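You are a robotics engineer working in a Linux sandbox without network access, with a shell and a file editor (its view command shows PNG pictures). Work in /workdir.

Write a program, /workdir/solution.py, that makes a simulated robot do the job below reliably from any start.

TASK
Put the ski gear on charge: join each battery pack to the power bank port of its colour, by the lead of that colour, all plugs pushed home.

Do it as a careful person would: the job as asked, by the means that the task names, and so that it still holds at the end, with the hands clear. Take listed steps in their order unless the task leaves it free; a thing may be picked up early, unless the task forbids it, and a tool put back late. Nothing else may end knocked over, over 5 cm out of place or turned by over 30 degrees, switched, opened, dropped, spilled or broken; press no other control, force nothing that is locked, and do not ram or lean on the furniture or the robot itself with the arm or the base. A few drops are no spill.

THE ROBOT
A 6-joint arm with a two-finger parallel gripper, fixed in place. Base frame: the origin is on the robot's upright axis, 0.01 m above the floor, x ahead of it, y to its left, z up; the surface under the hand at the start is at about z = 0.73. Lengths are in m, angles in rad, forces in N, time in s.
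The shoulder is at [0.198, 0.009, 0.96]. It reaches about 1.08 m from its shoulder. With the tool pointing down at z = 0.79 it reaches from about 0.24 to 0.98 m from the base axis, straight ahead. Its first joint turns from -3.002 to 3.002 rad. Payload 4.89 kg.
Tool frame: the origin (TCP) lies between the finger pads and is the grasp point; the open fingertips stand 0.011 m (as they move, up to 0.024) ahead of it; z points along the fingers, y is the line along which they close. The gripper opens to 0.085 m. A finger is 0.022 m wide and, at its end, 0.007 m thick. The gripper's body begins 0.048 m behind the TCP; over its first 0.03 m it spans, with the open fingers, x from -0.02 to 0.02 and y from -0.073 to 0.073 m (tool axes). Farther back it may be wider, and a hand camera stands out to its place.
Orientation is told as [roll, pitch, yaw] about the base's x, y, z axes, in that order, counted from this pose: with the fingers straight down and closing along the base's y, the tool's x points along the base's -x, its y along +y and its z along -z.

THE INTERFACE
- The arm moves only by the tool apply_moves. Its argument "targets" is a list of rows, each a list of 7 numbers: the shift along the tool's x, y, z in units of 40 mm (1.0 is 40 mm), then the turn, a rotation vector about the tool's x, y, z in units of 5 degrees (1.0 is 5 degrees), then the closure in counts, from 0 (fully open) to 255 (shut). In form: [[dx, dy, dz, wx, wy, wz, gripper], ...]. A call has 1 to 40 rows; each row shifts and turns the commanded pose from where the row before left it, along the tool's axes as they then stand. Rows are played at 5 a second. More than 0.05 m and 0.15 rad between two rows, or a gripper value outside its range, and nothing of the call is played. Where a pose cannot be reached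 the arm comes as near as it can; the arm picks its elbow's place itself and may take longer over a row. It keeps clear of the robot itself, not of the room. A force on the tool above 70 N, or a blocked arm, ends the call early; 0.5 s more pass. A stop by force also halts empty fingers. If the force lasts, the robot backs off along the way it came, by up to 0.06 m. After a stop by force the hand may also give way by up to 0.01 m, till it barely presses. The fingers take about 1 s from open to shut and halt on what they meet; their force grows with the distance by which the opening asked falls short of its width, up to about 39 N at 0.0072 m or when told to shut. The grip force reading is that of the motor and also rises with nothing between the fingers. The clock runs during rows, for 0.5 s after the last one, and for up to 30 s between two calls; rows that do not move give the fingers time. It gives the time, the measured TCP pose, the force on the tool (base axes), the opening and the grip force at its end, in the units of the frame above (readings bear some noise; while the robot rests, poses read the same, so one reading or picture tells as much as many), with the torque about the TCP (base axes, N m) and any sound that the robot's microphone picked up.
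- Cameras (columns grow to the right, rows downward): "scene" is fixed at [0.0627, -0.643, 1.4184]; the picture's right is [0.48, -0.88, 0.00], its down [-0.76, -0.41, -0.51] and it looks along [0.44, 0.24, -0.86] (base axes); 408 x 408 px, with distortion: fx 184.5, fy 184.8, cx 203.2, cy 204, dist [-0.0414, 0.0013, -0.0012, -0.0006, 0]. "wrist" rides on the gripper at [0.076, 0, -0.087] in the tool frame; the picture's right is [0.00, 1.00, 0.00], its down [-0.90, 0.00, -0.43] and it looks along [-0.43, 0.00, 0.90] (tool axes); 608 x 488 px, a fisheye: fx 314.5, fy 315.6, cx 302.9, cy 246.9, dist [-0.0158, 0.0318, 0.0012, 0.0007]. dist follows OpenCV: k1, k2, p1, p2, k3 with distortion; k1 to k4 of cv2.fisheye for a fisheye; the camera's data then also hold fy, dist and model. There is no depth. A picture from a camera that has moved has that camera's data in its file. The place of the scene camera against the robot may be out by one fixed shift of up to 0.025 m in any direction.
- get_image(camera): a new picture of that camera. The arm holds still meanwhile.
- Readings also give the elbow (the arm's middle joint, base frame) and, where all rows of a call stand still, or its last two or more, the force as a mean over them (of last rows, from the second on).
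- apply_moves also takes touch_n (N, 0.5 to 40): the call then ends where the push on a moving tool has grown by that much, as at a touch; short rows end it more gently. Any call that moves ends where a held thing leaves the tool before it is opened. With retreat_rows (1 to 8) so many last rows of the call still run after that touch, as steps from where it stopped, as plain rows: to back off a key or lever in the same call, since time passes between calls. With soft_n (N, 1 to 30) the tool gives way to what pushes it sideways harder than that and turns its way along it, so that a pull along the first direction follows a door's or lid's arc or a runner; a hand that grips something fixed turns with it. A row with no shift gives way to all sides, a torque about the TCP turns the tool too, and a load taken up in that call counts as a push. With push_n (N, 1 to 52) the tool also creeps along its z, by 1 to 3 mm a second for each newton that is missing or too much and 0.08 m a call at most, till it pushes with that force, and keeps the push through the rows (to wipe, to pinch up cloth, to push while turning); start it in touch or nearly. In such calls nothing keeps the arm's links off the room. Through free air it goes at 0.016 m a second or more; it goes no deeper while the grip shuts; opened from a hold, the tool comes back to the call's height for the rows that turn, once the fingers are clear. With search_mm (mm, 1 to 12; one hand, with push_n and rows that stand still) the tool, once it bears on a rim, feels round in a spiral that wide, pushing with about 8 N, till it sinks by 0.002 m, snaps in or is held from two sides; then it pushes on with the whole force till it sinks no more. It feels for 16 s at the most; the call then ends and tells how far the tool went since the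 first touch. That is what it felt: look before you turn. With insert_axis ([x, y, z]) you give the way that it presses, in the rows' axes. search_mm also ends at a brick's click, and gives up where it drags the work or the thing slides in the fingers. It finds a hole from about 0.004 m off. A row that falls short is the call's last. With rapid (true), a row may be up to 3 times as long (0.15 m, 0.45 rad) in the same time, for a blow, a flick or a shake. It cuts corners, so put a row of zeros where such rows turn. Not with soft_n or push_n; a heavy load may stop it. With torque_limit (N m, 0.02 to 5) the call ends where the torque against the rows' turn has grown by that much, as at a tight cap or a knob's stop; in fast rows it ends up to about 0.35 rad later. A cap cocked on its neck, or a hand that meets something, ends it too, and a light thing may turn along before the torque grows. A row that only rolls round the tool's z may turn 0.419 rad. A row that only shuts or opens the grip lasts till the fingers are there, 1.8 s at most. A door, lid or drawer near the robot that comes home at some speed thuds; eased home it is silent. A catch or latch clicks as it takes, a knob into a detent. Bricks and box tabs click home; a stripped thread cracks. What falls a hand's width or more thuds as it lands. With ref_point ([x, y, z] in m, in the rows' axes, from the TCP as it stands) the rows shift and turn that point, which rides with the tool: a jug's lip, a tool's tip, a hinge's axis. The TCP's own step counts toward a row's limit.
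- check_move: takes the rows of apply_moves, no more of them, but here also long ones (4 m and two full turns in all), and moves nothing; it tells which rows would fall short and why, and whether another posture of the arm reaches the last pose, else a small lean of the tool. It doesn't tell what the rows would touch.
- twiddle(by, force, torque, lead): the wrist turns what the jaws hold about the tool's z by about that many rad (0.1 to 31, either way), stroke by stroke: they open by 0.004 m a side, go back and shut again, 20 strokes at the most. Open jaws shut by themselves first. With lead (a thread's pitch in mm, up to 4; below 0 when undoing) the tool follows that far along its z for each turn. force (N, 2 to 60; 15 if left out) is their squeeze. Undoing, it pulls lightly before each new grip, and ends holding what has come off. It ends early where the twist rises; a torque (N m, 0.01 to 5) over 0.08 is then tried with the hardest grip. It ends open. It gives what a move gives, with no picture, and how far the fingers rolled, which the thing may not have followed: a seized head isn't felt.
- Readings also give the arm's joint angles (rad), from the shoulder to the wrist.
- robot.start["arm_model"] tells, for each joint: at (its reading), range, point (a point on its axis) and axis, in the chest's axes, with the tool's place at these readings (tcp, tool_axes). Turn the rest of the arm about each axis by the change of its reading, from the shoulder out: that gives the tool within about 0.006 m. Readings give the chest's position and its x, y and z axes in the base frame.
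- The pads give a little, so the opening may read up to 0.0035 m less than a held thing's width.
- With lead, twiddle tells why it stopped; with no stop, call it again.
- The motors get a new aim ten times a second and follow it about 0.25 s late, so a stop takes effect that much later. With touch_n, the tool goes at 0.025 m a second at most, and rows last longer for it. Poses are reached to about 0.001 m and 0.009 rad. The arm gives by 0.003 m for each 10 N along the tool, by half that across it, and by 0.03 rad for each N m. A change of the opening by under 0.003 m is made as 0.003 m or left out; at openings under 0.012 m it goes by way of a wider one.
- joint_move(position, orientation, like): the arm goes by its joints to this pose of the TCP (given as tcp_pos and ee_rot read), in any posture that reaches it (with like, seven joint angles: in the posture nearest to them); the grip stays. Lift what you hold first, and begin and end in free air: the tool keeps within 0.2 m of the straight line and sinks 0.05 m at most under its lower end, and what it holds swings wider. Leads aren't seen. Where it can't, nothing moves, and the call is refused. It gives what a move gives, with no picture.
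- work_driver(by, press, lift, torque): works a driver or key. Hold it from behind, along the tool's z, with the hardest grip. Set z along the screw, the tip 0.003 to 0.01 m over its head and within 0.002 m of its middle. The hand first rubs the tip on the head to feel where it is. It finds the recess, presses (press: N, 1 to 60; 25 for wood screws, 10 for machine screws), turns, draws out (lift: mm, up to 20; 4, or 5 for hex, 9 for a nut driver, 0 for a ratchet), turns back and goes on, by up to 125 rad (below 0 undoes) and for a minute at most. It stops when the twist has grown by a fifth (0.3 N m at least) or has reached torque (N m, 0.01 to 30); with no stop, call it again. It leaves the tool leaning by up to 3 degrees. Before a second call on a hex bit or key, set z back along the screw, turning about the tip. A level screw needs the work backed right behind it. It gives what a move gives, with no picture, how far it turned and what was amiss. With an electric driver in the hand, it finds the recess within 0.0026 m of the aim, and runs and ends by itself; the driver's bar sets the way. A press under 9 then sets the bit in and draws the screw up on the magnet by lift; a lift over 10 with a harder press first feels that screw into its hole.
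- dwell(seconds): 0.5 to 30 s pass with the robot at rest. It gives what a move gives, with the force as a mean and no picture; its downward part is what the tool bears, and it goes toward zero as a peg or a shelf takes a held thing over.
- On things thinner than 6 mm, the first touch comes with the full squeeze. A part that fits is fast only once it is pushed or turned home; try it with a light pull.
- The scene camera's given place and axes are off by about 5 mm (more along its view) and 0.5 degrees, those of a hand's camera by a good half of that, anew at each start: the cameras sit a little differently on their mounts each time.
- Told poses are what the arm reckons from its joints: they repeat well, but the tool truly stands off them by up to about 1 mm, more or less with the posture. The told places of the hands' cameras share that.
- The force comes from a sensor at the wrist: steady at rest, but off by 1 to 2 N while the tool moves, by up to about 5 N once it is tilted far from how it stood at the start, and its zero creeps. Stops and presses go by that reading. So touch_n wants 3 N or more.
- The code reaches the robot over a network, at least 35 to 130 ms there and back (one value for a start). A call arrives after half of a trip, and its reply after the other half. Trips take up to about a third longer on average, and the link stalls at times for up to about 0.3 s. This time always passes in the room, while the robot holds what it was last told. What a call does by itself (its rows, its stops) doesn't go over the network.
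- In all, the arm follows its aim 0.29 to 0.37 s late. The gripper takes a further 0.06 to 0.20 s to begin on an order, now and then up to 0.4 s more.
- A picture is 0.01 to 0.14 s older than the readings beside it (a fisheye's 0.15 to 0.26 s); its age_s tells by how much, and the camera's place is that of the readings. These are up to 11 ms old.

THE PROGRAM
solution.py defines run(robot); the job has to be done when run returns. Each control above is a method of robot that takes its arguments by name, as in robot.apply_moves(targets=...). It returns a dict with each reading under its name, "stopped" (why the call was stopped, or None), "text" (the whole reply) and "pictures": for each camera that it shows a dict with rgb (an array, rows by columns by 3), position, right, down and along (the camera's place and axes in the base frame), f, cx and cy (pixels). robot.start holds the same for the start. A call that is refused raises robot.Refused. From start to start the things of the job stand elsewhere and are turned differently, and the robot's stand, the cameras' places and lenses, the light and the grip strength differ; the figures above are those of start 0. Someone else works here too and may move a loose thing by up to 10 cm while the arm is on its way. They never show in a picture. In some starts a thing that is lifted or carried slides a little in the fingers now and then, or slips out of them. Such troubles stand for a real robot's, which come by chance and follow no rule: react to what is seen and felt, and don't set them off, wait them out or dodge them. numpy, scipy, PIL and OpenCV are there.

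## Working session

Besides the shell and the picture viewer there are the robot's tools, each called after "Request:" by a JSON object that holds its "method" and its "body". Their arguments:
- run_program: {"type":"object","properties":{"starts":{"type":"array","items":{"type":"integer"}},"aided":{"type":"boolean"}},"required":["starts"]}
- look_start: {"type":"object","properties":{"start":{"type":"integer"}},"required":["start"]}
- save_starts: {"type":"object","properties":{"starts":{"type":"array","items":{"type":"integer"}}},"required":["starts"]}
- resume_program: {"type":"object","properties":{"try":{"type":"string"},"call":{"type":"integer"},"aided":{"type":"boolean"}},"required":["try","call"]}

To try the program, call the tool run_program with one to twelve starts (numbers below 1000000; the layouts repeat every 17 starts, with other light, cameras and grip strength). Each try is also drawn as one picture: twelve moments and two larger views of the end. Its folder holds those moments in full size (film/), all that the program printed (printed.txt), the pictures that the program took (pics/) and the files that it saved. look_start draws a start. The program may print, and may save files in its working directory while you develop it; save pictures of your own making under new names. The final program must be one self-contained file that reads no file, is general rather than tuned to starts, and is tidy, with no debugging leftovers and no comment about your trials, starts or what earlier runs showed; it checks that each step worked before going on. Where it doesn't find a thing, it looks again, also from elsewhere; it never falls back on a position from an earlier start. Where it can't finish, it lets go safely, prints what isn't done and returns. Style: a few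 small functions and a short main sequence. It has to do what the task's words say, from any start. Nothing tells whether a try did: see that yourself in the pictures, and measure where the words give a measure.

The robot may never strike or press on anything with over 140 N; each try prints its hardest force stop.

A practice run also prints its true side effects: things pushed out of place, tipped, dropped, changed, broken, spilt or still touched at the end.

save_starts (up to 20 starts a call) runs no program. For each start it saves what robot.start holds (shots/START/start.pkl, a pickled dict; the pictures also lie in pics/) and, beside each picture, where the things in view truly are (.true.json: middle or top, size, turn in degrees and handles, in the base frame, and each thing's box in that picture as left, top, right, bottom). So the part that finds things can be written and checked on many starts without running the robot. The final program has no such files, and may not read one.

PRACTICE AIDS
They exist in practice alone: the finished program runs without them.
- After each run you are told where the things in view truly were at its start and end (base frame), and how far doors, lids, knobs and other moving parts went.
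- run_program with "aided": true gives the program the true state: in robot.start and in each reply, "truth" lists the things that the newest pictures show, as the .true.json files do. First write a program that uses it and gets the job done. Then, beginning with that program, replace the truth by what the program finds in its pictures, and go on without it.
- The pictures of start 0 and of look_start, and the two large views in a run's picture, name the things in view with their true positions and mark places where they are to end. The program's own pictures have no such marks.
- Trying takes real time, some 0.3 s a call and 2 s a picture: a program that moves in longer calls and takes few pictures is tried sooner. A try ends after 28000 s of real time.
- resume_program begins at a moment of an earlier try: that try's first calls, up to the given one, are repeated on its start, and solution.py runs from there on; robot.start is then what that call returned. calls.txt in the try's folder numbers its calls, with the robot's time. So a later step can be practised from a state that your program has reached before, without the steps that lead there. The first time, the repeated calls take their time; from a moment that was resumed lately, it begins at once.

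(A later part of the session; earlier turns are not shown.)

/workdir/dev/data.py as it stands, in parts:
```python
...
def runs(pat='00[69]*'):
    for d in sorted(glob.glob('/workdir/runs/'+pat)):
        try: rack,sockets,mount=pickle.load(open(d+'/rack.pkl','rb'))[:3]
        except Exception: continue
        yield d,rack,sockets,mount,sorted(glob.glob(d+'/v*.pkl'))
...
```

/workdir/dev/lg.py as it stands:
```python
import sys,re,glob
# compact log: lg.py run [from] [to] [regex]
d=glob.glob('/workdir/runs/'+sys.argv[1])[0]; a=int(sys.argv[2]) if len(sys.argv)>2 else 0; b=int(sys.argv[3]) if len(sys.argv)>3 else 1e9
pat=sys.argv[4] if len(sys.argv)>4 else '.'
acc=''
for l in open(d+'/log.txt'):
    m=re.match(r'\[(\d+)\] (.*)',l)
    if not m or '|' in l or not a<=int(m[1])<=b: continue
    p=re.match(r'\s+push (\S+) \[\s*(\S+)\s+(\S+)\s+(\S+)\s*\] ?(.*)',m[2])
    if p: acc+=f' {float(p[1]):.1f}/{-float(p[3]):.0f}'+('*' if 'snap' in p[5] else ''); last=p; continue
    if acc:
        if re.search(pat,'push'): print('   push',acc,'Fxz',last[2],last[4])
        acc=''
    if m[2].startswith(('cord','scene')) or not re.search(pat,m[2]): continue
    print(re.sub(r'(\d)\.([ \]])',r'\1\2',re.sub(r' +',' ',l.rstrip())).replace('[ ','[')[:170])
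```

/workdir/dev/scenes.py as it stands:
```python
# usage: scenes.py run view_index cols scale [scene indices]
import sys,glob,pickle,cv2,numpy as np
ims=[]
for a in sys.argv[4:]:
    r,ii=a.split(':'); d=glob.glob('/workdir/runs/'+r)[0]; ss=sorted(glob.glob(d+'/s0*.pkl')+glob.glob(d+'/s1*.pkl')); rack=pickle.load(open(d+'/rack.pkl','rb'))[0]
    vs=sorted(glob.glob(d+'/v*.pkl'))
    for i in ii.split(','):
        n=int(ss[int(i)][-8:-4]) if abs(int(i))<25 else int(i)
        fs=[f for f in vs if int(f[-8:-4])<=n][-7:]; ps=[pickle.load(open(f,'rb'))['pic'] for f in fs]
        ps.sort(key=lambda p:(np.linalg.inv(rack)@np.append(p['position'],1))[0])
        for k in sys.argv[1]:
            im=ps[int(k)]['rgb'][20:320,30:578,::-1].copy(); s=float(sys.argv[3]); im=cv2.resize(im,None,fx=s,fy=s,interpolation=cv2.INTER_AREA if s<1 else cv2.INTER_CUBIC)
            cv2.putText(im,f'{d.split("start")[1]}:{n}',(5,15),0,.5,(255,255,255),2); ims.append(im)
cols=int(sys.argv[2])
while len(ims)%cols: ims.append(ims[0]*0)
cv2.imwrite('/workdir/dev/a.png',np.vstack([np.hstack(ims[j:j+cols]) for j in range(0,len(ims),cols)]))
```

View /workdir/dev/a.png

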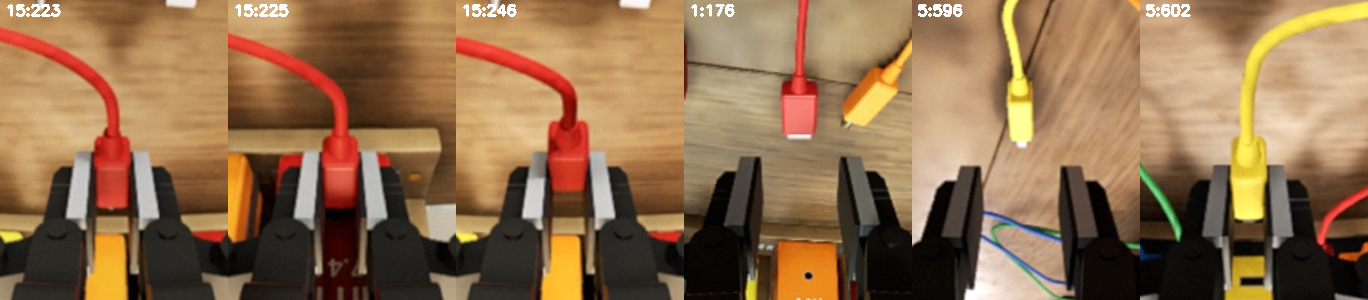

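```bash
cd /workdir/dev && cat > t.py <<'EOF'
from data import *
for d,rack,sockets,mount,fs in runs('01[23]*'):
    ks=sorted(sockets,key=lambda k:sockets[k][0])
    ba=[l for l in open(d+'/log.txt') if ' ba ' in l][0]
    print(d[-11:],'y',' '.join(f'{sockets[k][1]*1000:.1f}' for k in ks),'| z',' '.join(f'{sockets[k][2]*1000-45:.1f}' for k in ks),'| x',f'{sockets[ks[0]][0]*1000:.1f} {sockets[ks[-1]][0]*1000:.1f}')
num=lambda s:[float(x) for x in re.findall(r'-?\d+\.?\d*(?:e[-+]?\d+)?',s)]
for r,a,b in (('012_start1',204,221),('012_start6',250,267),('012_start1',38,54),('012_start1',74,92),('013_start12',660,678),('013_start12',702,722),('013_start1',481,496),('013_start10',327,340),('012_start6',74,87)):
    o=[];t0=None
    for l in open(f'/workdir/runs/{r}/log.txt'):
        m=re.match(r'\[(\d+)\] +push (.*)',l)
        if m and a<=int(m[1])<=b:
            v=np.array(num(m[2])); F=v[1:4]; t0=v[4:] if t0 is None else t0
            tm=v[4:]-t0+np.cross([0,-.0345,.0205],F); o.append(f'{v[0]:.1f}/{-F[1]:.0f}/{F[2]:.0f}/{tm[0]*1000:.0f}')
    print(r,a,' '.join(o[1:]))
EOF
python t.py
```

```text
/012_start0 y 1.6 -0.5 -0.7 -0.5 -0.5 -0.3 -0.4 -0.2 1.3 0.1 | z -0.5 0.8 0.8 0.5 0.4 0.1 0.1 -0.2 -1.3 -0.8 | x -252.2 243.6
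/012_start1 y -0.4 -0.3 -0.1 0.3 0.1 0.3 0.7 0.3 -0.3 -0.8 | z 0.2 0.2 0.2 -0.2 -0.1 -0.2 -0.7 -0.1 0.2 0.5 | x -251.9 242.9
/012_start2 y 1.3 -0.7 -0.4 -0.2 -0.3 -0.1 -0.2 -0.1 0.4 0.4 | z -1.0 0.2 0.2 0.1 0.2 0.1 0.2 0.2 -0.1 -0.1 | x -252.9 243.0
/012_start3 y -0.1 2.5 -1.7 -0.9 -0.6 -0.3 -0.0 0.2 0.2 0.7 | z -1.3 -2.4 0.4 0.3 0.3 0.3 0.3 0.3 0.9 1.0 | x -253.1 243.0
/012_start4 y -1.5 0.4 0.4 0.4 0.4 0.5 0.4 0.2 -0.3 -0.9 | z 0.7 -0.3 -0.2 -0.2 -0.2 -0.3 -0.2 -0.1 0.3 0.5 | x -251.0 242.7
/012_start5 y -1.7 0.9 0.7 0.3 0.1 0.2 0.2 0.2 -0.4 -0.5 | z 1.0 -0.5 -0.4 -0.1 -0.1 -0.1 -0.2 -0.2 0.3 0.3 | x -250.9 242.6
/012_start6 y 1.9 -1.1 -0.9 -0.4 -0.4 -0.1 -0.0 0.2 1.2 -0.3 | z -1.4 0.6 0.5 0.3 0.2 0.2 0.0 -0.1 -0.7 0.4 | x -253.1 243.0
/012_start7 y 0.2 -0.2 -0.0 0.1 -0.2 -0.0 -0.0 0.1 0.2 -0.2 | z 0.1 0.3 0.2 0.0 0.0 -0.0 -0.0 -0.1 -0.3 -0.1 | x -252.1 243.1
/013_start0 y 0.5 0.2 -0.1 -0.3 -0.5 -0.3 -0.4 -0.3 1.1 0.1 | z -0.2 0.1 0.2 0.3 0.3 0.2 0.3 0.1 -0.8 -0.4 | x -252.1 243.2
/013_start1 y -1.4 0.4 0.2 0.6 0.2 0.3 0.8 0.2 -0.5 -0.8 | z 1.2 0.1 0.1 -0.2 -0.1 -0.1 -0.9 -0.2 0.1 0.2 | x -251.2 242.8
013_start10 y -0.2 0.3 0.1 0.1 -0.1 0.0 -0.0 -0.1 -0.5 0.4 | z 0.3 -0.1 0.0 -0.1 0.1 -0.0 -0.0 -0.0 0.3 -0.4 | x -251.8 243.0
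013_start11 y -0.6 0.6 0.3 0.1 -0.1 0.0 -0.2 -0.5 0.3 0.0 | z 1.1 0.2 0.3 0.1 0.0 -0.1 -0.2 0.0 -0.7 -0.8 | x -251.2 243.1
013_start12 y 0.3 0.3 0.0 -0.2 -0.4 -0.2 -0.2 -0.3 0.3 0.5 | z -0.1 -0.0 0.0 0.2 0.2 0.2 0.1 0.2 -0.3 -0.5 | x -252.3 243.2
013_start13 y -2.7 1.0 0.9 0.7 0.5 0.7 0.6 0.5 -0.5 -1.5 | z 2.5 -0.0 -0.1 -0.3 -0.3 -0.5 -0.5 -0.6 -0.2 0.2 | x -250.3 242.8
013_start14 y 0.5 -0.2 -0.3 0.0 -0.1 -0.0 -0.1 -0.4 0.7 -0.1 | z -0.5 -0.1 0.1 -0.0 -0.0 0.0 0.1 0.5 -0.3 0.2 | x -252.3 242.9
013_start15 y 2.8 -1.0 -1.1 -0.8 -0.8 -0.5 -0.5 -0.1 1.1 0.9 | z -2.4 0.2 0.4 0.4 0.5 0.4 0.6 0.4 -0.4 -0.0 | x -254.6 243.5
/013_start4 y -1.6 0.5 0.5 0.5 0.3 0.6 0.4 0.2 -0.8 -0.6 | z 0.8 -0.3 -0.2 -0.2 -0.2 -0.4 -0.3 -0.1 0.5 0.3 | x -251.0 242.7
/013_start5 y -0.3 0.2 0.1 0.0 -0.2 0.0 0.2 0.1 -0.2 -0.0 | z -0.0 -0.2 -0.1 0.0 0.1 0.0 -0.1 -0.0 0.2 0.1 | x -252.0 242.9
012_start1 204 1.6/-0/-0/-65 2.5/3/1/-53 2.6/10/4/-86 4.2/14/4/-72 5.8/14/3/-101 6.0/18/2/-132 6.8/20/2/-99 7.0/27/4/-185 7.3/31/2/-173 9.4/30/1/-39 9.5/33/0/82 9.7/39/2/81
012_start6 250 2.2/0/0/6 4.2/0/0/12 4.8/3/4/-89 6.3/6/4/-78 6.7/9/2/-55 7.2/14/3/-51 7.4/16/2/-2 8.3/21/2/-23 8.5/26/3/-71 8.8/31/2/-45 9.0/36/3/-97 9.7/38/1/-97
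012_start1 38 2.5/1/1/71 2.8/4/1/83 3.9/7/2/44 5.0/10/3/-10 6.5/12/3/27 6.6/16/2/0 9.9/13/2/-1 11.1/15/3/-13 11.2/19/2/48 11.3/27/3/133
012_start1 74 1.9/-0/-0/2 3.1/3/-0/24 3.6/8/0/62 3.7/11/1/56 3.7/17/3/-2 6.8/15/2/32 7.2/18/2/35 7.7/22/2/18 11.3/16/1/98 11.8/22/0/197 11.8/26/0/237 11.9/33/2/335
013_start12 660 2.2/-0/-0/-45 3.9/-0/0/-73 5.2/2/0/-86 5.5/9/2/-137 5.9/13/2/-140 8.5/12/2/-73 9.1/15/2/-110 10.0/19/2/-63 10.1/24/1/-31 10.2/28/1/18 12.2/29/2/-82 12.3/36/1/168 12.4/39/2/162
013_start12 702 2.2/0/1/8 4.3/1/0/7 5.1/4/1/56 5.5/9/2/17 5.9/13/2/-18 6.4/17/4/-20 9.3/15/3/61 9.8/18/3/34 10.3/24/2/76 10.5/28/2/61 13.2/28/2/118 13.4/31/2/87 13.7/39/3/169
013_start1 481 2.0/-0/-0/4 4.1/0/-0/49 4.5/4/0/26 4.6/10/1/17 4.8/17/2/-60 5.0/23/3/-68 5.1/27/3/-64 5.3/32/3/-101 5.7/36/3/-89 6.0/41/4/-119
013_start10 327 1.9/1/-0/101 1.9/6/1/72 2.1/12/2/46 2.2/19/3/69 2.2/25/4/31 2.3/27/3/-5 2.4/33/4/-38 3.1/38/3/-84
012_start6 74 0.1/5/1/15 0.2/10/1/7 0.3/16/2/-56 0.4/21/2/-28 0.6/25/2/-124 0.6/28/2/-90 0.7/33/2/-130 0.8/38/2/-148
```

```bash
cd /workdir/dev && cat > sec.py <<'EOF'
import sys,re,glob
num=lambda s:[float(x) for x in re.findall(r'-?\d+\.?\d*(?:e-?\d+)?',s)]
R={}
for d in sorted(glob.glob('/workdir/runs/'+sys.argv[1])):
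    seen={}
    for l in open(d+'/log.txt'):
        m=re.match(r'\[(\d+)\] == (\w+) (\w+) (.*)',l)
        if m: v=num(m[4]); seen.setdefault(m[2],{}).setdefault(int(m[1]),{})[m[3]]=(round(v[1]),round(v[2]),round(v[6]),int(v[7]))
    for c,h in seen.items():
        h=list(h.values())
        for a,b in zip(h,h[1:]):
            if len(a)==2 and len(b)==1:
                k=list(b)[0]; R.setdefault((c,k),[]).append(f"{d.split('start')[-1]}:{a[k][0]},{a[k][1]}>{b[k][0]},{b[k][1]},h{b[k][2]}"+(f'({b[k][3]})' if b[k][3]>50 else ''))
for k in sorted(R): print(k,'  '.join(R[k]))
EOF
python sec.py '013*'; python sec.py '012*' | grep yellow;  python scenes.py 3 3 0.85 '013_start4:217,259,340,381,505,546' '013_start11:458' '013_start14:606' '013_start1:324'
```

```text
('blue', 'flat') 0:62,-158>65,-136,h63  10:64,-160>52,-139,h68  12:68,-166>52,-141,h67  14:67,-164>56,-146,h69(70)  4:45,-156>42,-142,h63
('blue', 'round') 1:145,-124>145,-124,h28  11:275,-214>268,-199,h-75(107)  13:128,-156>139,-151,h-66(237)  5:152,-129>169,-123,h-42(153)
('green', 'flat') 0:167,-167>132,-105,h36  10:160,-165>132,-127,h54  12:159,-163>172,-137,h57  14:167,-167>140,-109,h53  4:176,-160>154,-91,h42
('green', 'round') 1:210,-171>213,-166,h-65  11:110,-162>140,-79,h-5  13:214,-165>210,-152,h-64  15:204,-176>200,-161,h-66  5:212,-166>214,-160,h-62
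('orange', 'flat') 1:-234,-164>-272,-135,h66  11:-233,-166>-267,-140,h69(60)  13:-233,-165>-270,-135,h67  15:-232,-166>-266,-138,h68(75)  5:-233,-165>-269,-136,h66
('orange', 'round') 0:-184,-162>-160,-152,h106  10:-197,-153>-169,-145,h94  12:-173,-152>-169,-155,h64  14:-169,-164>-171,-181,h74  4:-181,-167>-169,-142,h86
('red', 'round') 0:-88,-162>-91,-153,h77  1:-91,-146>-87,-139,h48  10:-81,-164>-76,-150,h56  11:-82,-164>-85,-172,h97  12:-86,-162>-86,-149,h109  14:-77,-165>-92,-101,h86  15:-86,-163>-85,-158,h64  4:-80,-161>-88,-169,h76  5:-84,-157>-92,-168,h77
('yellow', 'flat') 0:-157,-71>-162,-68,h16(421)  1:-23,-166>-24,-127,h-75  10:-23,-162>-24,-125,h-86  12:-6,-148>-16,-122,h-58  4:-35,-166>-32,-118,h-84  5:-32,-164>-34,-131,h-79(62)
('yellow', 'round') 0:-41,-155>-34,-124,h87  1:15,-56>11,-37,h45(4109)  3:-4,-76>-10,-58,h57(2222)  4:-4,-71>-7,-55,h68(2424)  5:29,-43>29,-42,h15(3495)
```

View /workdir/dev/a.png

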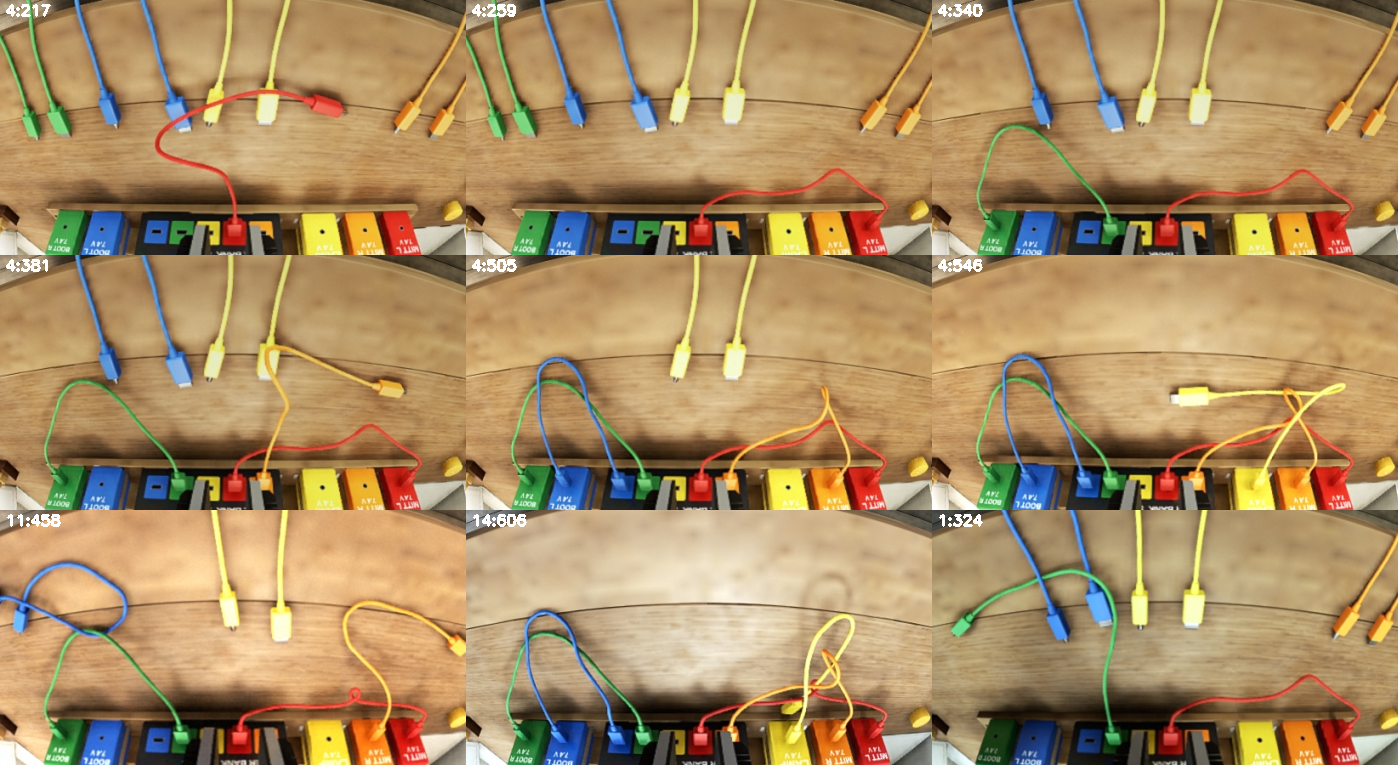

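```bash
cd /workdir/dev && grep -h -B1 "under the fingers" ../runs/013*/log.txt | grep down; echo; grep -h "\] down" ../runs/013*/log.txt | grep -c True; grep -h "\] down" ../runs/013*/log.txt | wc -l; python lg.py 013_start12 174 225 'shift|pinched'; python lg.py 013_start13 200 230 'shift|pinched'; grep -h "out of reach" ../runs/013_start1{2,3}/log.txt | sed -n '1,2p;22,24p' | cut -c1-230; grep -E '^\[224\]' ../runs/013_start13/log.txt | cut -c1-250; cat > st.py <<'EOF'
import sys,re,glob,numpy as np
num=lambda s:[float(x) for x in re.findall(r'-?\d+\.?\d*(?:e-?\d+)?',s)]
for d in sorted(glob.glob('/workdir/runs/'+sys.argv[1])):
    out=[];cur=None
    for l in open(d+'/log.txt'):
        m=re.match(r'\[(\d+)\] +(\S+) (.*)',l)
        if not m: continue
        if m[2]=='grip': cur={'n':m[1],'k':m[3].split()[1][0],'p':[], 'tries':0}; out.append(cur)
        elif cur is not None and m[2] in('held','before','after'):
            cur.setdefault(m[2],num(m[3])); cur['tries']+=m[2]=='before'
            if m[2]=='before': cur['p']=[]
        elif cur is not None and m[2]=='push' and 'snap' not in l: cur['p'].append(-num(m[3])[2])
    out=[c for c in out if 'before' in c and c['p']]
    print(d.split('start')[-1],'z',' '.join(f"{c['held'][3]:.1f}"+(f"/{c['held'][3]+c['held'][9]:.1f}" if len(c['held'])>9 and len(sys.argv)>2 else '')+'!'*(c['tries']-1) for c in out),'F',' '.join(f"{max(c['p']):.0f}" for c in out))
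EOF
python st.py '013*' t
```

```text
[129] down [-0.17  0.61 -4.66] True [-0.22  0.36  0.8 ]
[534] down [ 0.23  0.06 -5.5 ] True [ 1.82 -0.14  0.1 ]
[144] down [-1.01 -0.15 -4.74] True [-0.37  1.35  2.1 ]

10
191
[174] shift blue round [140.8 -141.5 6.6][1 3 -7] to [113 -165] crowd 234
[179] pinched 0 [135.14 -181.62 29.07]
[197] shift blue round [140.9 -141.5 6.5][-1 3 -7] to [113 -165] crowd 228
[202] pinched 0 [136.06 -182.09 28.97]
[220] shift blue round [140.9 -141.6 6.1][-1 2 -6] to [113 -165] crowd 235
[225] pinched 0 [136.05 -181.69 29.07]
[200] shift yellow round [-148.2 -180.3 6.5][-2 -2 4] to [-67 -165] crowd 418
[205] pinched 0.0027 [-116.84 -269.4 24.82]
[223] shift yellow round [-232.7 -165.8 7.1][1 1 -178] to [-67 -165] crowd 19
[19] |apply_moves 9  t 31.5 [0.7111, -0.7013, 0.9156] F [0.4, -0.1, -1.0] w 0.0181 0 out of reach, approached as far as the arm can: row 4 (row 4: joint 3 at its end (1 is at 
[23] |apply_moves 9  t 35.9 [0.562, -0.7058, 0.9521] F [0.2, 0.2, 0.5] w 0.0181 0 out of reach, approached as far as the arm can: row 6 (row 6: joint 3 at its end (1 is at 
[329] |apply_moves 2  t 663.8 [0.701, -0.7659, 0.8116] F [5.1, 14.5, 0.3] w 0.0128 38.7 out of reach, approached as far as the arm can: row 1 (row 1: joint 3 at its end (1 is at 
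[348] |apply_moves 2  t 691.3 [0.7006, -0.7638, 0.8122] F [3.8, 11.2, 0.3] w 0.0128 39.3 out of reach, approached as far as the arm can: row 1 (row 1: joint 3 at its end (1 is at 
[351] |apply_moves 2  t 694.6 [0.7009, -0.7658, 0.8118] F [5.8, 11.8, -1.1] w 0.0128 38.7 out of reach, approached as far as the arm can: row 1 (row 1: joint 3 at its end (1 is at 
[224] |apply_moves 29  t 488 [0.6108, -0.5908, 0.8883] F [0.6, -1.5, 0.8] w 0.0229 0 out of reach, approached as far as the arm can: row 20 (row 20: joint 6 at its end (1 is a
[224] FAILED the hand cannot get there
0 z 0.0/0.0 0.4/0.5 -0.4/-0.7 0.4/0.1 -0.9/-0.6 0.3/0.3 -0.3/-0.3 0.1/0.3 0.6/0.9 -0.3/0.0 F 12 16 20 13 25 15 18 13 9 12
1 z 0.2/-1.4 0.2/-1.6 0.6/-1.0 0.2/-1.4 -0.9/-2.8 -0.9/-1.4 -1.5/-2.0! 0.2/-1.2 0.3/-1.7 -0.1/-1.6 F 14 23 13 20 22 13 15 14 22 28
10 z -0.8/-1.0 0.7/1.2 0.3/-0.3 -2.0/-2.8! -0.6/-1.2 -1.4/-0.4 0.7/-0.1 0.2/-0.7 -0.7/-0.8 -0.9/-1.1 F 16 17 14 21 25 16 15 13 13 12
11 z -1.2/-1.0 -0.4/-0.5 -0.3/-0.8 -0.1/-0.3 0.1/0.5 -0.8/-0.2 -0.2/0.0 -0.1/0.1 F 13 13 12 20 12 19 19 21
12 z 0.1/-1.6 0.9/-1.1!! 2.0/-0.2!! 0.2/-1.3 1.0/-1.2 0.0/-0.7 -0.3/-0.5!! -0.2/-1.5 1.1/-1.2 0.7/-1.4 F 12 20 19 14 12 12 28 11 12 19
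13 z -0.4/-3.1 0.4/-0.8 -0.0/-2.0 -0.5/-1.9 0.5/-1.8 1.0/-1.8 F 13 16 9 13 17 13
14 z -0.5/-0.9 -0.8/-1.5 0.2/-1.1 -0.5/-2.6 0.0/-0.2 -0.4/-0.1 0.8/-0.9 0.7/-1.2 -0.2/0.1 F 24 20 15 13 14 10 21 14 12
15 z 0.0/-0.4 0.7/-0.8 0.1/-0.6 1.0/0.5 -0.4/-0.9 -0.1/-1.0 1.0/-0.1 F 15 39 36 36 12 18 16
4 z -0.6/-0.9 0.5/0.8 0.6/0.1 0.4/-0.2 0.6/0.4 1.3/2.2 0.6/-0.3 -0.2/0.3 1.1/0.7 0.4/0.5 F 26 14 10 12 19 21 15 15 20 17
5 z -0.1/-1.0 1.5/0.0 0.2/-1.7 0.9/-1.0 0.1/-1.7 0.5/-1.0 1.3/-1.2 1.0/-1.5 -0.3/-2.0 F 11 17 18 16 12 12 14 9 12
```

```bash
cd /workdir && cat parts/a_head.py
```

```text
"""Join each battery pack to the power bank port of its colour.

After the rack has been surveyed, all poses are in the rack's frame: x along the rack, y into
the sockets, z up from the table. A plug's own frame is at the middle of its body, y toward its tip.
"""
import itertools
from dataclasses import dataclass, replace

import cv2
import numpy as np
from numpy.linalg import inv, norm
from scipy import ndimage
from scipy.optimize import least_squares
from scipy.spatial import cKDTree
from scipy.spatial.transform import Rotation

COLOURS = ("red", "orange", "yellow", "green", "blue")
BODY = {"flat": (0.017, 0.03, 0.011), "round": (0.013, 0.03, 0.012)}
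TIP = 0.025
HOME = -0.016
TABLE_GUESS = 0.74
SOCKET_HEIGHT = 0.045
PORT_PITCH = 0.034
FINGERTIP = 0.024
LEAN = 0.45
ALONG, INWARD, UP = np.eye(3)


class Failed(Exception):
    """A step did not work out."""


# ---- Poses and moves

def frame(position=(0, 0, 0), **angles):
    """A 4 x 4 pose; the angles (x=, y=, z=) turn about the fixed axes in the order given."""
    pose = np.eye(4)
    pose[:3, 3] = position
    if angles:
        pose[:3, :3] = Rotation.from_euler("".join(angles), list(angles.values())).as_matrix().reshape(3, 3)
    return pose


def nudge(change):
    """The pose given by a shift and a rotation vector."""
    pose = frame(change[:3])
    pose[:3, :3] = Rotation.from_rotvec(change[3:6]).as_matrix()
    return pose


def carry(pose, points):
    return np.asarray(points) @ pose[:3, :3].T + pose[:3, 3]


def apart(one, other):
    return norm((one - other)[:3, 3])


def heading_of(direction):
    return np.arctan2(-direction[0], direction[1])


def hand_pose(position, heading, lean):
    """Fingers down and leaning along the heading, the camera behind them."""
    return frame(position, x=lean, z=heading) @ frame(x=np.pi, z=-np.pi / 2)


class Arm:
    """Straight moves of the hand, and pictures from it, in the frame self.origin."""

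    def __init__(self, robot):
        self.robot = robot
        self.reading = robot.start
        self.closure = 0.0
        self.sounds = ""
        self.origin = self.mount = np.eye(4)
        self.told_camera = inv(self.pose) @ self.look().pose

    @property
    def pose(self):
        roll, pitch, yaw = self.reading["ee_rot"]
        return inv(self.origin) @ frame(self.reading["tcp_pos"], x=roll, y=pitch, z=yaw) @ frame(y=np.pi)

    @property
    def force(self):
        return self.reading["contact_force"] @ self.origin[:3, :3]

    def rows(self, goals, step):
        rows, here = [], self.pose
        for goal in goals:
            change = inv(here) @ goal
            shift, turn = change[:3, 3], Rotation.from_matrix(change[:3, :3]).as_rotvec()
            count = int(max(norm(shift) / step, norm(turn) / 0.13)) + 1
            for i in range(count):
                local = Rotation.from_rotvec(-turn * i / count).apply(shift / count)
                rows.append([*(local / 0.04).tolist(), *(np.degrees(turn / count) / 5).tolist(), self.closure])
            here = goal
        return rows

    def still(self, count):
        return [[0, 0, 0, 0, 0, 0, self.closure]] * count

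    def play(self, rows, **options):
        """True if all the rows were played."""
        for first in range(0, len(rows), 40):
            self.reading = self.robot.apply_moves(targets=rows[first:first + 40], **options)
            self.sounds += str(self.reading.get("heard") or "")
            if self.reading["stopped"] or "out of reach" in self.reading["text"]:
                return False
        return True

    def move(self, *goals, step=0.04, **options):
        return self.play(self.rows(goals, step) + self.still(3), **options)

    def shift(self, offset, **options):
        return self.move(frame(offset) @ self.pose, **options)

    def reaches(self, *goals):
        return "every row is in reach" in self.robot.check_move(targets=self.rows(goals, 0.5)[:40])["text"]

    def open_to(self, width):
        self.closure = float(np.clip(255 * (1 - width / 0.0853), 0, 255))
        self.play(self.still(3))

    def aim(self, target, heading, lean, distance):
        """The hand's pose that has the target in the middle of its picture."""
        pose = hand_pose((0, 0, 0), heading, lean)
        return frame(target - carry(pose @ self.told_camera, (0, 0, distance))) @ pose

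    def look(self):
        return View(self.robot.get_image(camera="wrist")["pictures"]["wrist"], self.origin, self.mount)


# ---- Pictures

class View:
    """A picture of the fisheye hand camera."""

    def __init__(self, picture, origin, mount):
        self.rgb = picture["rgb"].astype(np.float32)
        told = frame(picture["position"])
        told[:3, :3] = np.transpose([picture["right"], picture["down"], picture["along"]])
        self.pose = inv(origin) @ told @ mount
        self.focal = np.array([picture["f"], picture["fy"]])
        self.centre = np.array([picture["cx"], picture["cy"]])
        self.angles = np.linspace(0, np.pi, 300)
        self.radii = self.angles * np.polyval([*picture["dist"][3::-1], 1], self.angles ** 2)
        self.masks, self.tint = colour_masks(self.rgb)
        self.coloured = np.any(list(self.masks.values()), axis=0)
        right, down = (np.indices(self.tint.shape)[::-1] - self.centre[:, None, None]) / self.focal[:, None, None]
        beside_hand = down < 0.11 + 0.7 * np.maximum(abs(right) - 0.26, 0)
        self.unhidden = beside_hand & (np.hypot(right, down) < 0.98) & (self.coloured | (self.rgb.min(2) < 225))

    def pixels(self, points, mount=np.eye(4)):
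        local = carry(inv(self.pose @ mount), points)
        aside = np.hypot(local[..., :1], local[..., 1:2]) + 1e-12
        radius = np.interp(np.arctan2(aside, local[..., 2:]), self.angles, self.radii)
        return self.centre + self.focal * local[..., :2] * (radius / aside)

    def sample(self, image, points):
        """The image's values where the points show; zero outside the picture."""
        columns, rows = np.clip(self.pixels(points) + 1.5, 0, np.add(image.shape[::-1], 1)).astype(int).T
        return np.pad(image, 1)[rows, columns]

    def shadow(self, points):
        """The mask of the pixels that a convex body covers."""
        hull = cv2.convexHull(self.pixels(points).round().astype(np.int32))
        return cv2.fillConvexPoly(np.zeros(self.tint.shape, np.uint8), hull, 1) > 0

    def on_plane(self, pixels, point, normal):
        offset = (np.asarray(pixels) - self.centre) / self.focal
        radius = norm(offset, axis=-1, keepdims=True) + 1e-12
        angle = np.interp(radius, self.radii, self.angles)
        rays = np.concatenate([offset / radius * np.sin(angle), np.cos(angle)], -1) @ self.pose[:3, :3].T
        eye = self.pose[:3, 3]
        return eye + rays * ((point - eye) @ normal / (rays @ normal))[..., None]


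def blur(image, sigma):
    return cv2.GaussianBlur(image.astype(np.float32), (0, 0), sigma)


def colour_masks(rgb):
    """Masks of the five colours, judged against the wooden table, and a tint: above 0 yellow, below 0 orange.

    Glare makes yellow and orange look alike, so their masks overlap there.
    """
    light = blur(np.minimum(rgb, 170) + 86 * np.arctanh(np.maximum(rgb - 170, 0) / 86), 0.5)
    hue, saturation, value = cv2.split(cv2.cvtColor(light, cv2.COLOR_RGB2HSV))
    woody = (abs(hue - 31) < 13) & (abs(saturation - 0.47) < 0.18) & (value > 90)
    wood = np.median(light[woody] if woody.any() else light.reshape(-1, 3), axis=0) + 0.1
    chroma = saturation * value / wood[1]
    red, green, blue = cv2.split(light / wood * np.float32([1.27, 1, 0.68]))
    redness, yellowness, glare = red - green, green - blue, rgb[..., 0] > 242
    contrast = green - cv2.medianBlur(np.clip(green * 100, 0, 255).astype(np.uint8), 91) / 100
    warm = np.where(glare, yellowness > np.clip(0.7 - 0.8 * contrast, 0.3, 0.46),
                    (abs(hue - 51) < 36) & ((yellowness > 0.46) | (saturation > 0.76) & (chroma > 0.55)))
    tint = warm * np.where(glare, 0.2 * np.tanh(2.5 * yellowness - 2.7 * redness - 0.8),
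                           np.tanh(5 + 3.3 * yellowness - 21 * redness))
    nearby = blur(tint, 2) / (blur(warm, 2) + 0.01)
    return {
        "red": (abs(hue - 178) > 163) & (chroma > 0.45) & (saturation > 0.4) & ~warm,
        "orange": warm & (nearby < 0.22),
        "yellow": warm & (nearby > -0.22),
        "green": (abs(hue - 126) < 39) & (chroma > 0.2) & (saturation > 0.22) & ~glare,
        "blue": (abs(hue - 215) < 36) & (chroma > 0.16) & (saturation > 0.2),
    }, tint


def blobs(mask, least):
    count, labels, stats, centres = cv2.connectedComponentsWithStats(mask.astype(np.uint8))
    return [(labels == i, centres[i]) for i in range(1, count) if stats[i, cv2.CC_STAT_AREA] >= least]


# ---- The rack

def rack_frame(middle, along):
    heading = np.arctan2(along[1], along[0])
    return frame(middle, z=heading if np.cross(along, middle)[2] > 0 else heading + np.pi)


def spot_bank(view):
    """The bank shows as five evenly spaced patches of different colours."""
    found = [(colour, view.on_plane(centre, UP * (TABLE_GUESS + SOCKET_HEIGHT), UP)) for colour in COLOURS
             for _, centre in blobs(ndimage.binary_opening(view.masks[colour], np.ones((2, 2))), 20)]
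    places = np.array([place for _, place in found])
    best, least = None, 0.008
    for first, last in itertools.combinations(places, 2):
        if abs(norm(last - first) / (4 * PORT_PITCH) - 1) < 0.15:
            gaps = norm(np.linspace(first, last, 5)[:, None] - places, axis=2)
            if len({found[i][0] for i in gaps.argmin(1)}) >= 4 and gaps.min(1).max() < least:
                best, least = rack_frame((first + last) / 2, last - first), gaps.min(1).max()
    return best


def find_bank(arm):
    """Look round from high up, beginning on the side where the hand is."""
    x, y, z = arm.pose[:3, 3]
    bearings = sorted((-1.2, -0.6, 0.0, 0.6, 1.2), key=lambda bearing: abs(bearing - np.arctan2(y, x)))
    arm.shift(UP * (1.13 - z))
    for reach, bearing in itertools.product((0.5, 0.62, 0.42), bearings):
        place = np.array([reach * np.cos(bearing), reach * np.sin(bearing), 1.13])
        swing = np.linspace(0, bearing - np.arctan2(arm.pose[1, 3], arm.pose[0, 3]), 5)
        arm.move(*[frame(z=angle) @ arm.pose for angle in swing], hand_pose(place, bearing - np.pi / 2, 0.35))
        rack = spot_bank(arm.look())
        if rack is not None:
            return rack
    raise Failed("the power bank was not found")


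def spot_holes(view, rack):
    """Dark holes in the coloured parts of the rack's face, as (view, pixel, hue round the hole)."""
    value, holes = view.rgb.max(2), []
    for hole, centre in blobs(ndimage.binary_fill_holes(view.coloured) & ~view.coloured, 20):
        x, _, z = carry(inv(rack), view.on_plane(centre, rack[:3, 3], rack[:3, 1]))
        if abs(z) > 0.025:
            continue
        ring = np.median(view.rgb[ndimage.binary_dilation(hole, iterations=3) & ~hole], axis=0)
        dark = np.clip(2.2 - 3 * value / ring.max(), 0, 1) * hole
        if (dark > 0.5).sum() < 0.25 * hole.sum():
            continue
        outline = view.on_plane(np.argwhere(dark > 0.5)[:, ::-1], rack[:3, 3], rack[:3, 1])
        width, _, height = np.ptp(carry(inv(rack), outline), axis=0)
        if abs(width - (0.013 if abs(x) < 2.7 * PORT_PITCH else 0.006)) < 0.0035 and height < 0.009:
            hue = cv2.cvtColor(ring[None, None], cv2.COLOR_RGB2HSV)[0, 0, 0]
            holes.append((view, np.array(ndimage.center_of_mass(dark)[::-1]), (hue + 60) % 360))
    return holes


def group_holes(holes, rack):
    """Sort the sightings by socket, on the line where most of their rays meet."""
    places = [carry(inv(rack), [view.on_plane(pixel, carry(rack, INWARD * depth), carry(frame(z=turn), rack[:3, 1]))
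                                for view, pixel, _ in holes])
              for depth in np.arange(-0.025, 0.026, 0.002) for turn in np.arange(-0.06, 0.061, 0.015)]
    places = max(places, key=lambda points: np.exp(-norm(points - points[:, None], axis=2) / 0.003).sum())
    groups = {tuple(np.flatnonzero(norm(places - place, axis=1) < 0.012)) for place in places}
    return [(places[list(group)].mean(0), [holes[i] for i in group]) for group in groups if len(group) >= 2]


def triangulate(groups):
    """The sockets' places and the error of the camera's mount, fitted together."""
    def misfit(x):
        errors = [view.pixels(place, nudge(x)) - pixel
                  for place, (_, holes) in zip(x[6:].reshape(-1, 3), groups) for view, pixel, _ in holes]
        return np.concatenate([*errors, x[:3] / 0.006, x[3:6] / 0.012])

    fit = least_squares(misfit, np.concatenate([np.zeros(6), *[place for place, _ in groups]]), loss="soft_l1", x_scale=0.001)
    debug("ba", [len(g) for _, g in groups], np.std(fit.fun[:-6]), abs(fit.fun).max(), fit.x[:6] * 1000)
    return fit.x[6:].reshape(-1, 3), nudge(fit.x)


def survey_rack(arm):
    """Find the ten sockets from several sides, and make the rack's frame the arm's."""
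    rack, holes = find_bank(arm), []
    stations = [(0.17, 0, 0.5), (0.14, 0.3, 0.65), (0.06, -0.6, 0.55), (0, 0, 0.2), (-0.12, 0.6, 0.55), (-0.18, 0, 0.55),
                (-0.24, 0.3, 0.65), (-0.26, 0, 0.7), (-0.1, 0, 0.7), (0.1, 0, 0.7), (0.22, -0.3, 0.7)]
    for number, (along, turn, lean) in enumerate(stations):
        arm.move(arm.aim(carry(rack, ALONG * along), heading_of(rack[:3, 1]) + turn, lean, 0.21))
        holes += spot_holes(arm.look(), rack)
        groups = group_holes(holes, rack) if number >= 6 and holes else []
        if len(groups) == 2 * len(COLOURS):
            break
    else:
        raise Failed("not all sockets were found")
    places, arm.mount = triangulate(groups)
    arm.origin = rack_frame(places.mean(0) - UP * SOCKET_HEIGHT, np.linalg.svd(places - places.mean(0))[2][0])
    hues = [np.median([hue for _, _, hue in group]) for _, group in groups]
    ports, packs = np.split(np.argsort(norm(places - rack[:3, 3], axis=1)), 2)
    return {(colour, kind): carry(inv(arm.origin), places[i]) for kind, members in zip(BODY, (ports, packs))
            for colour, i in zip(COLOURS, sorted(members, key=hues.__getitem__))}
```

```bash
cd /workdir && cat parts/b_see.py
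```

```text
# ---- Leads and plugs

@dataclass
class Plug:
    colour: str
    kind: str
    pose: np.ndarray
    roll: float = 0.0
    misfit: float = 0.0
    tint: float = 0.0


def lattice(low, high, pitch):
    axes = [np.linspace(a, b, int(round((b - a) / pitch)) + 1) for a, b in zip(low, high)]
    return np.stack(np.meshgrid(*axes), axis=-1).reshape(-1, 3)


CORNERS = lattice((-0.5,) * 3, (0.5,) * 3, 1)
RING = np.array([(np.cos(angle), 0, np.sin(angle)) for angle in np.arange(10) * np.pi / 5])
ROUGH = (0.004, 0.004, 0.004, 0.1, 0.05, 0.3)
SLEEVE = np.vstack([RING * 0.0036 - INWARD * 0.015, RING * 0.0023 - INWARD * 0.023])
CORD = np.vstack([RING * 0.003 - INWARD * 0.021, RING * 0.003 - INWARD * 0.04])


def carve(views):
    """For each colour, the points over the table that the views agree in showing in that colour."""
    points = lattice((-0.44, -0.36, 0.002), (0.4, -0.012, 0.072), 0.002)
    for view in views:
        points = points[~view.sample(view.unhidden & ~ndimage.binary_dilation(view.coloured), points)]
    return {colour: points[sum(view.sample(view.masks[colour] & view.unhidden, points) for view in views) >= 3]
            for colour in COLOURS}


def beyond_outline(view, points, pixels):
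    """How many pixels each pixel lies outside the outline of a convex part."""
    hull = view.pixels(points)
    hull = hull[cv2.convexHull(hull.astype(np.float32), returnPoints=False)[:, 0]]
    sides = np.roll(hull, -1, axis=0) - hull
    normals = sides[:, ::-1] * (1, -1) / norm(sides, axis=1, keepdims=True)
    return (normals @ pixels.T - (hull * normals).sum(1)[:, None]).max(0)


def beyond_plug(view, kind, pose, pixels):
    body = (CORNERS[:, None] * (BODY[kind] - np.where(np.eye(3), 0.0006, 0.0036))).reshape(-1, 3)
    return np.minimum(beyond_outline(view, carry(pose, body), pixels), beyond_outline(view, carry(pose, SLEEVE), pixels))


def fit_plug(views, guess, spread, rivals=()):
    """Move the plug's outline onto its colour in all views, leaving out the rivals; spread tells how sure the guess is."""
    patches = []
    for view in sorted(views, key=lambda view: apart(view.pose, guess.pose))[:5]:
        near = view.shadow(carry(guess.pose, CORNERS * (0.027, 0.044, 0.02)))
        for part in [carry(guess.pose, CORD)] + [carry(pose, CORNERS * (0.019, 0.035, 0.014)) for pose in rivals]:
            near &= ~view.shadow(part)
        near &= view.unhidden & (view.masks[guess.colour] | ~view.coloured)
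        patches.append((view, np.argwhere(near)[:, ::-1], view.masks[guess.colour][near], view.tint[near]))

    def cover(x, softness):
        pose = guess.pose @ nudge(x[:6] * spread) @ nudge((0, 0, 0, 0, guess.roll, 0))
        beyond = np.concatenate([beyond_plug(view, guess.kind, pose, pixels) for view, pixels, _, _ in patches])
        return 0.5 - 0.5 * np.tanh((beyond - 0.7 - 0.03 * x[6]) / softness)

    seen, tint = [np.concatenate([patch[i] for patch in patches]) for i in (2, 3)]
    x = np.zeros(7)
    for softness in (2, 1):
        x = least_squares(lambda x: np.append(cover(x, softness) - seen, x), x, method="lm", ftol=1e-3, max_nfev=100).x
    inside = cover(x, 1) > 0.5
    misfit = ((inside != seen).sum() + 10) / (inside.sum() + 10)
    return replace(guess, pose=guess.pose @ nudge(x[:6] * spread), misfit=misfit, tint=tint[inside].sum() / (inside.sum() + 1))


def plug_stencil(heading):
    """Seen from above, in cells of 2 mm: a body with a stub of cord behind it, and nothing round them."""
    x, y, _ = carry(frame(z=-heading), lattice((-32, -32, 0), (32, 32, 0), 0.5)).T
    zones = [(abs(x) < 7) & (abs(y) < 15), (abs(x) < 2) & (abs(y + 23) < 8), (abs(abs(x) - 7) < 2.5) & (abs(y + 23) < 5),
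             (abs(x) < 10) & (abs(y) < 17), (abs(x) < 13) & (abs(y - 2) < 20)]
    stencil = cv2.resize(np.select(zones, (1, 2.5, -2, 0, -0.6)).reshape(129, 129), (33, 33), interpolation=cv2.INTER_AREA)
    return stencil / stencil[stencil > 0].sum()


def likely_places(points):
    """Level poses where a lead's points have the shape of a plug, best first."""
    points = points[points[:, 1] + 0.5 * points[:, 2] < -0.015]
    top = np.zeros((250, 500), np.float32)
    top[tuple(np.round(points[:, 1::-1] / 0.002 + 250).astype(int).T)] = 1
    headings = np.arange(36) * np.pi / 18
    scores = np.array([cv2.filter2D(top, -1, plug_stencil(heading)) for heading in headings])
    peaks, poses = (scores == ndimage.maximum_filter(scores, 7, mode="wrap")) & (scores > 0.55), []
    for turn, row, column in np.argwhere(peaks)[np.argsort(-scores[peaks])][:12]:
        place = (np.array([column, row]) - 250) * 0.002
        heights = points[norm(points[:, :2] - place, axis=1) < 0.012, 2]
        poses.append(frame((*place, np.median(heights) - 0.002), z=headings[turn]))
    return poses


def find_plugs(scene, colour):
    """The loose plugs of one colour."""
    kinds = [kind for kind in BODY if (colour, kind) not in scene.seated]
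    side = {"yellow": 1, "orange": -1}.get(colour, 0)
    poses = [pose for pose in likely_places(scene.clouds[colour])
             if all(apart(pose, frame(place + INWARD * HOME)) > 0.02 for place in scene.seated.values())]
    fits, sure = [], []
    for pose in poses:
        if len(sure) < len(kinds) and all(apart(pose, plug.pose) > 0.012 for plug in sure):
            rivals = [other for other in poses if 0.013 < apart(pose, other) < 0.04][:1]
            ways = [fit_plug(scene.views, Plug(colour, kind, pose), ROUGH, rivals) for kind in kinds]
            ways = [plug for plug in ways if side * plug.tint > -0.05
                    and plug.misfit < (0.45 if len(follow_cord(scene.clouds[colour], plug.pose, 0.05)) > 5 else 0.2)]
            sure += [plug for plug in ways if plug.misfit < 0.15][:1]
            fits += ways
    choices = [[plug] for plug in fits] + [[one, other] for one, other in itertools.combinations(fits, 2)
                                           if one.kind != other.kind and apart(one.pose, other.pose) > 0.011]
    return min(choices, key=lambda plugs: sum(plug.misfit - 0.2 * side * plug.tint - 0.5 for plug in plugs), default=[])


def follow_cord(points, pose, length):
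    """Poses along the cord behind a plug, each pointing toward the plug."""
    tree, step = cKDTree(points), 0.005
    path = [carry(pose, -INWARD * back) for back in (0.013, 0.018, 0.023)]
    while len(path) < 3 + length / step:
        direction = (path[-1] - path[-3]) / norm(path[-1] - path[-3])
        ahead = path[-1] + step * direction
        near = tree.query_ball_point(ahead, 0.005)
        if not near:
            break
        aside = points[near].mean(0) - ahead
        path.append(ahead + aside - direction * (aside @ direction))
    return [frame(path[i], z=heading_of(path[i - 2] - path[i + 2])) for i in range(2, len(path) - 2)]


class Scene:
    """What lies before the rack, and which sockets hold a plug, from a row of pictures."""

    def __init__(self, arm, sockets):
        stations = [(-0.3, 0), (-0.2, 0.5), (-0.1, -0.2), (0, 0.5), (0.1, -0.3), (0.18, 0.35), (0.27, -0.2)]
        arm.closure, self.views = 200.0, []
        for x, lean in stations[::1 if arm.pose[0, 3] < 0 else -1]:
            arm.move(arm.aim(np.array([x, -0.06, 0.03]), 0, lean, 0.29))
            self.views.append(arm.look())
        self.clouds = carve(self.views)
        self.seated = {(colour, kind): place for (colour, kind), place in sockets.items()
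                       if (norm(self.clouds[colour] - place + INWARD * 0.03, axis=1) < 0.005).sum() > 35}
        debug_scene(self)
```

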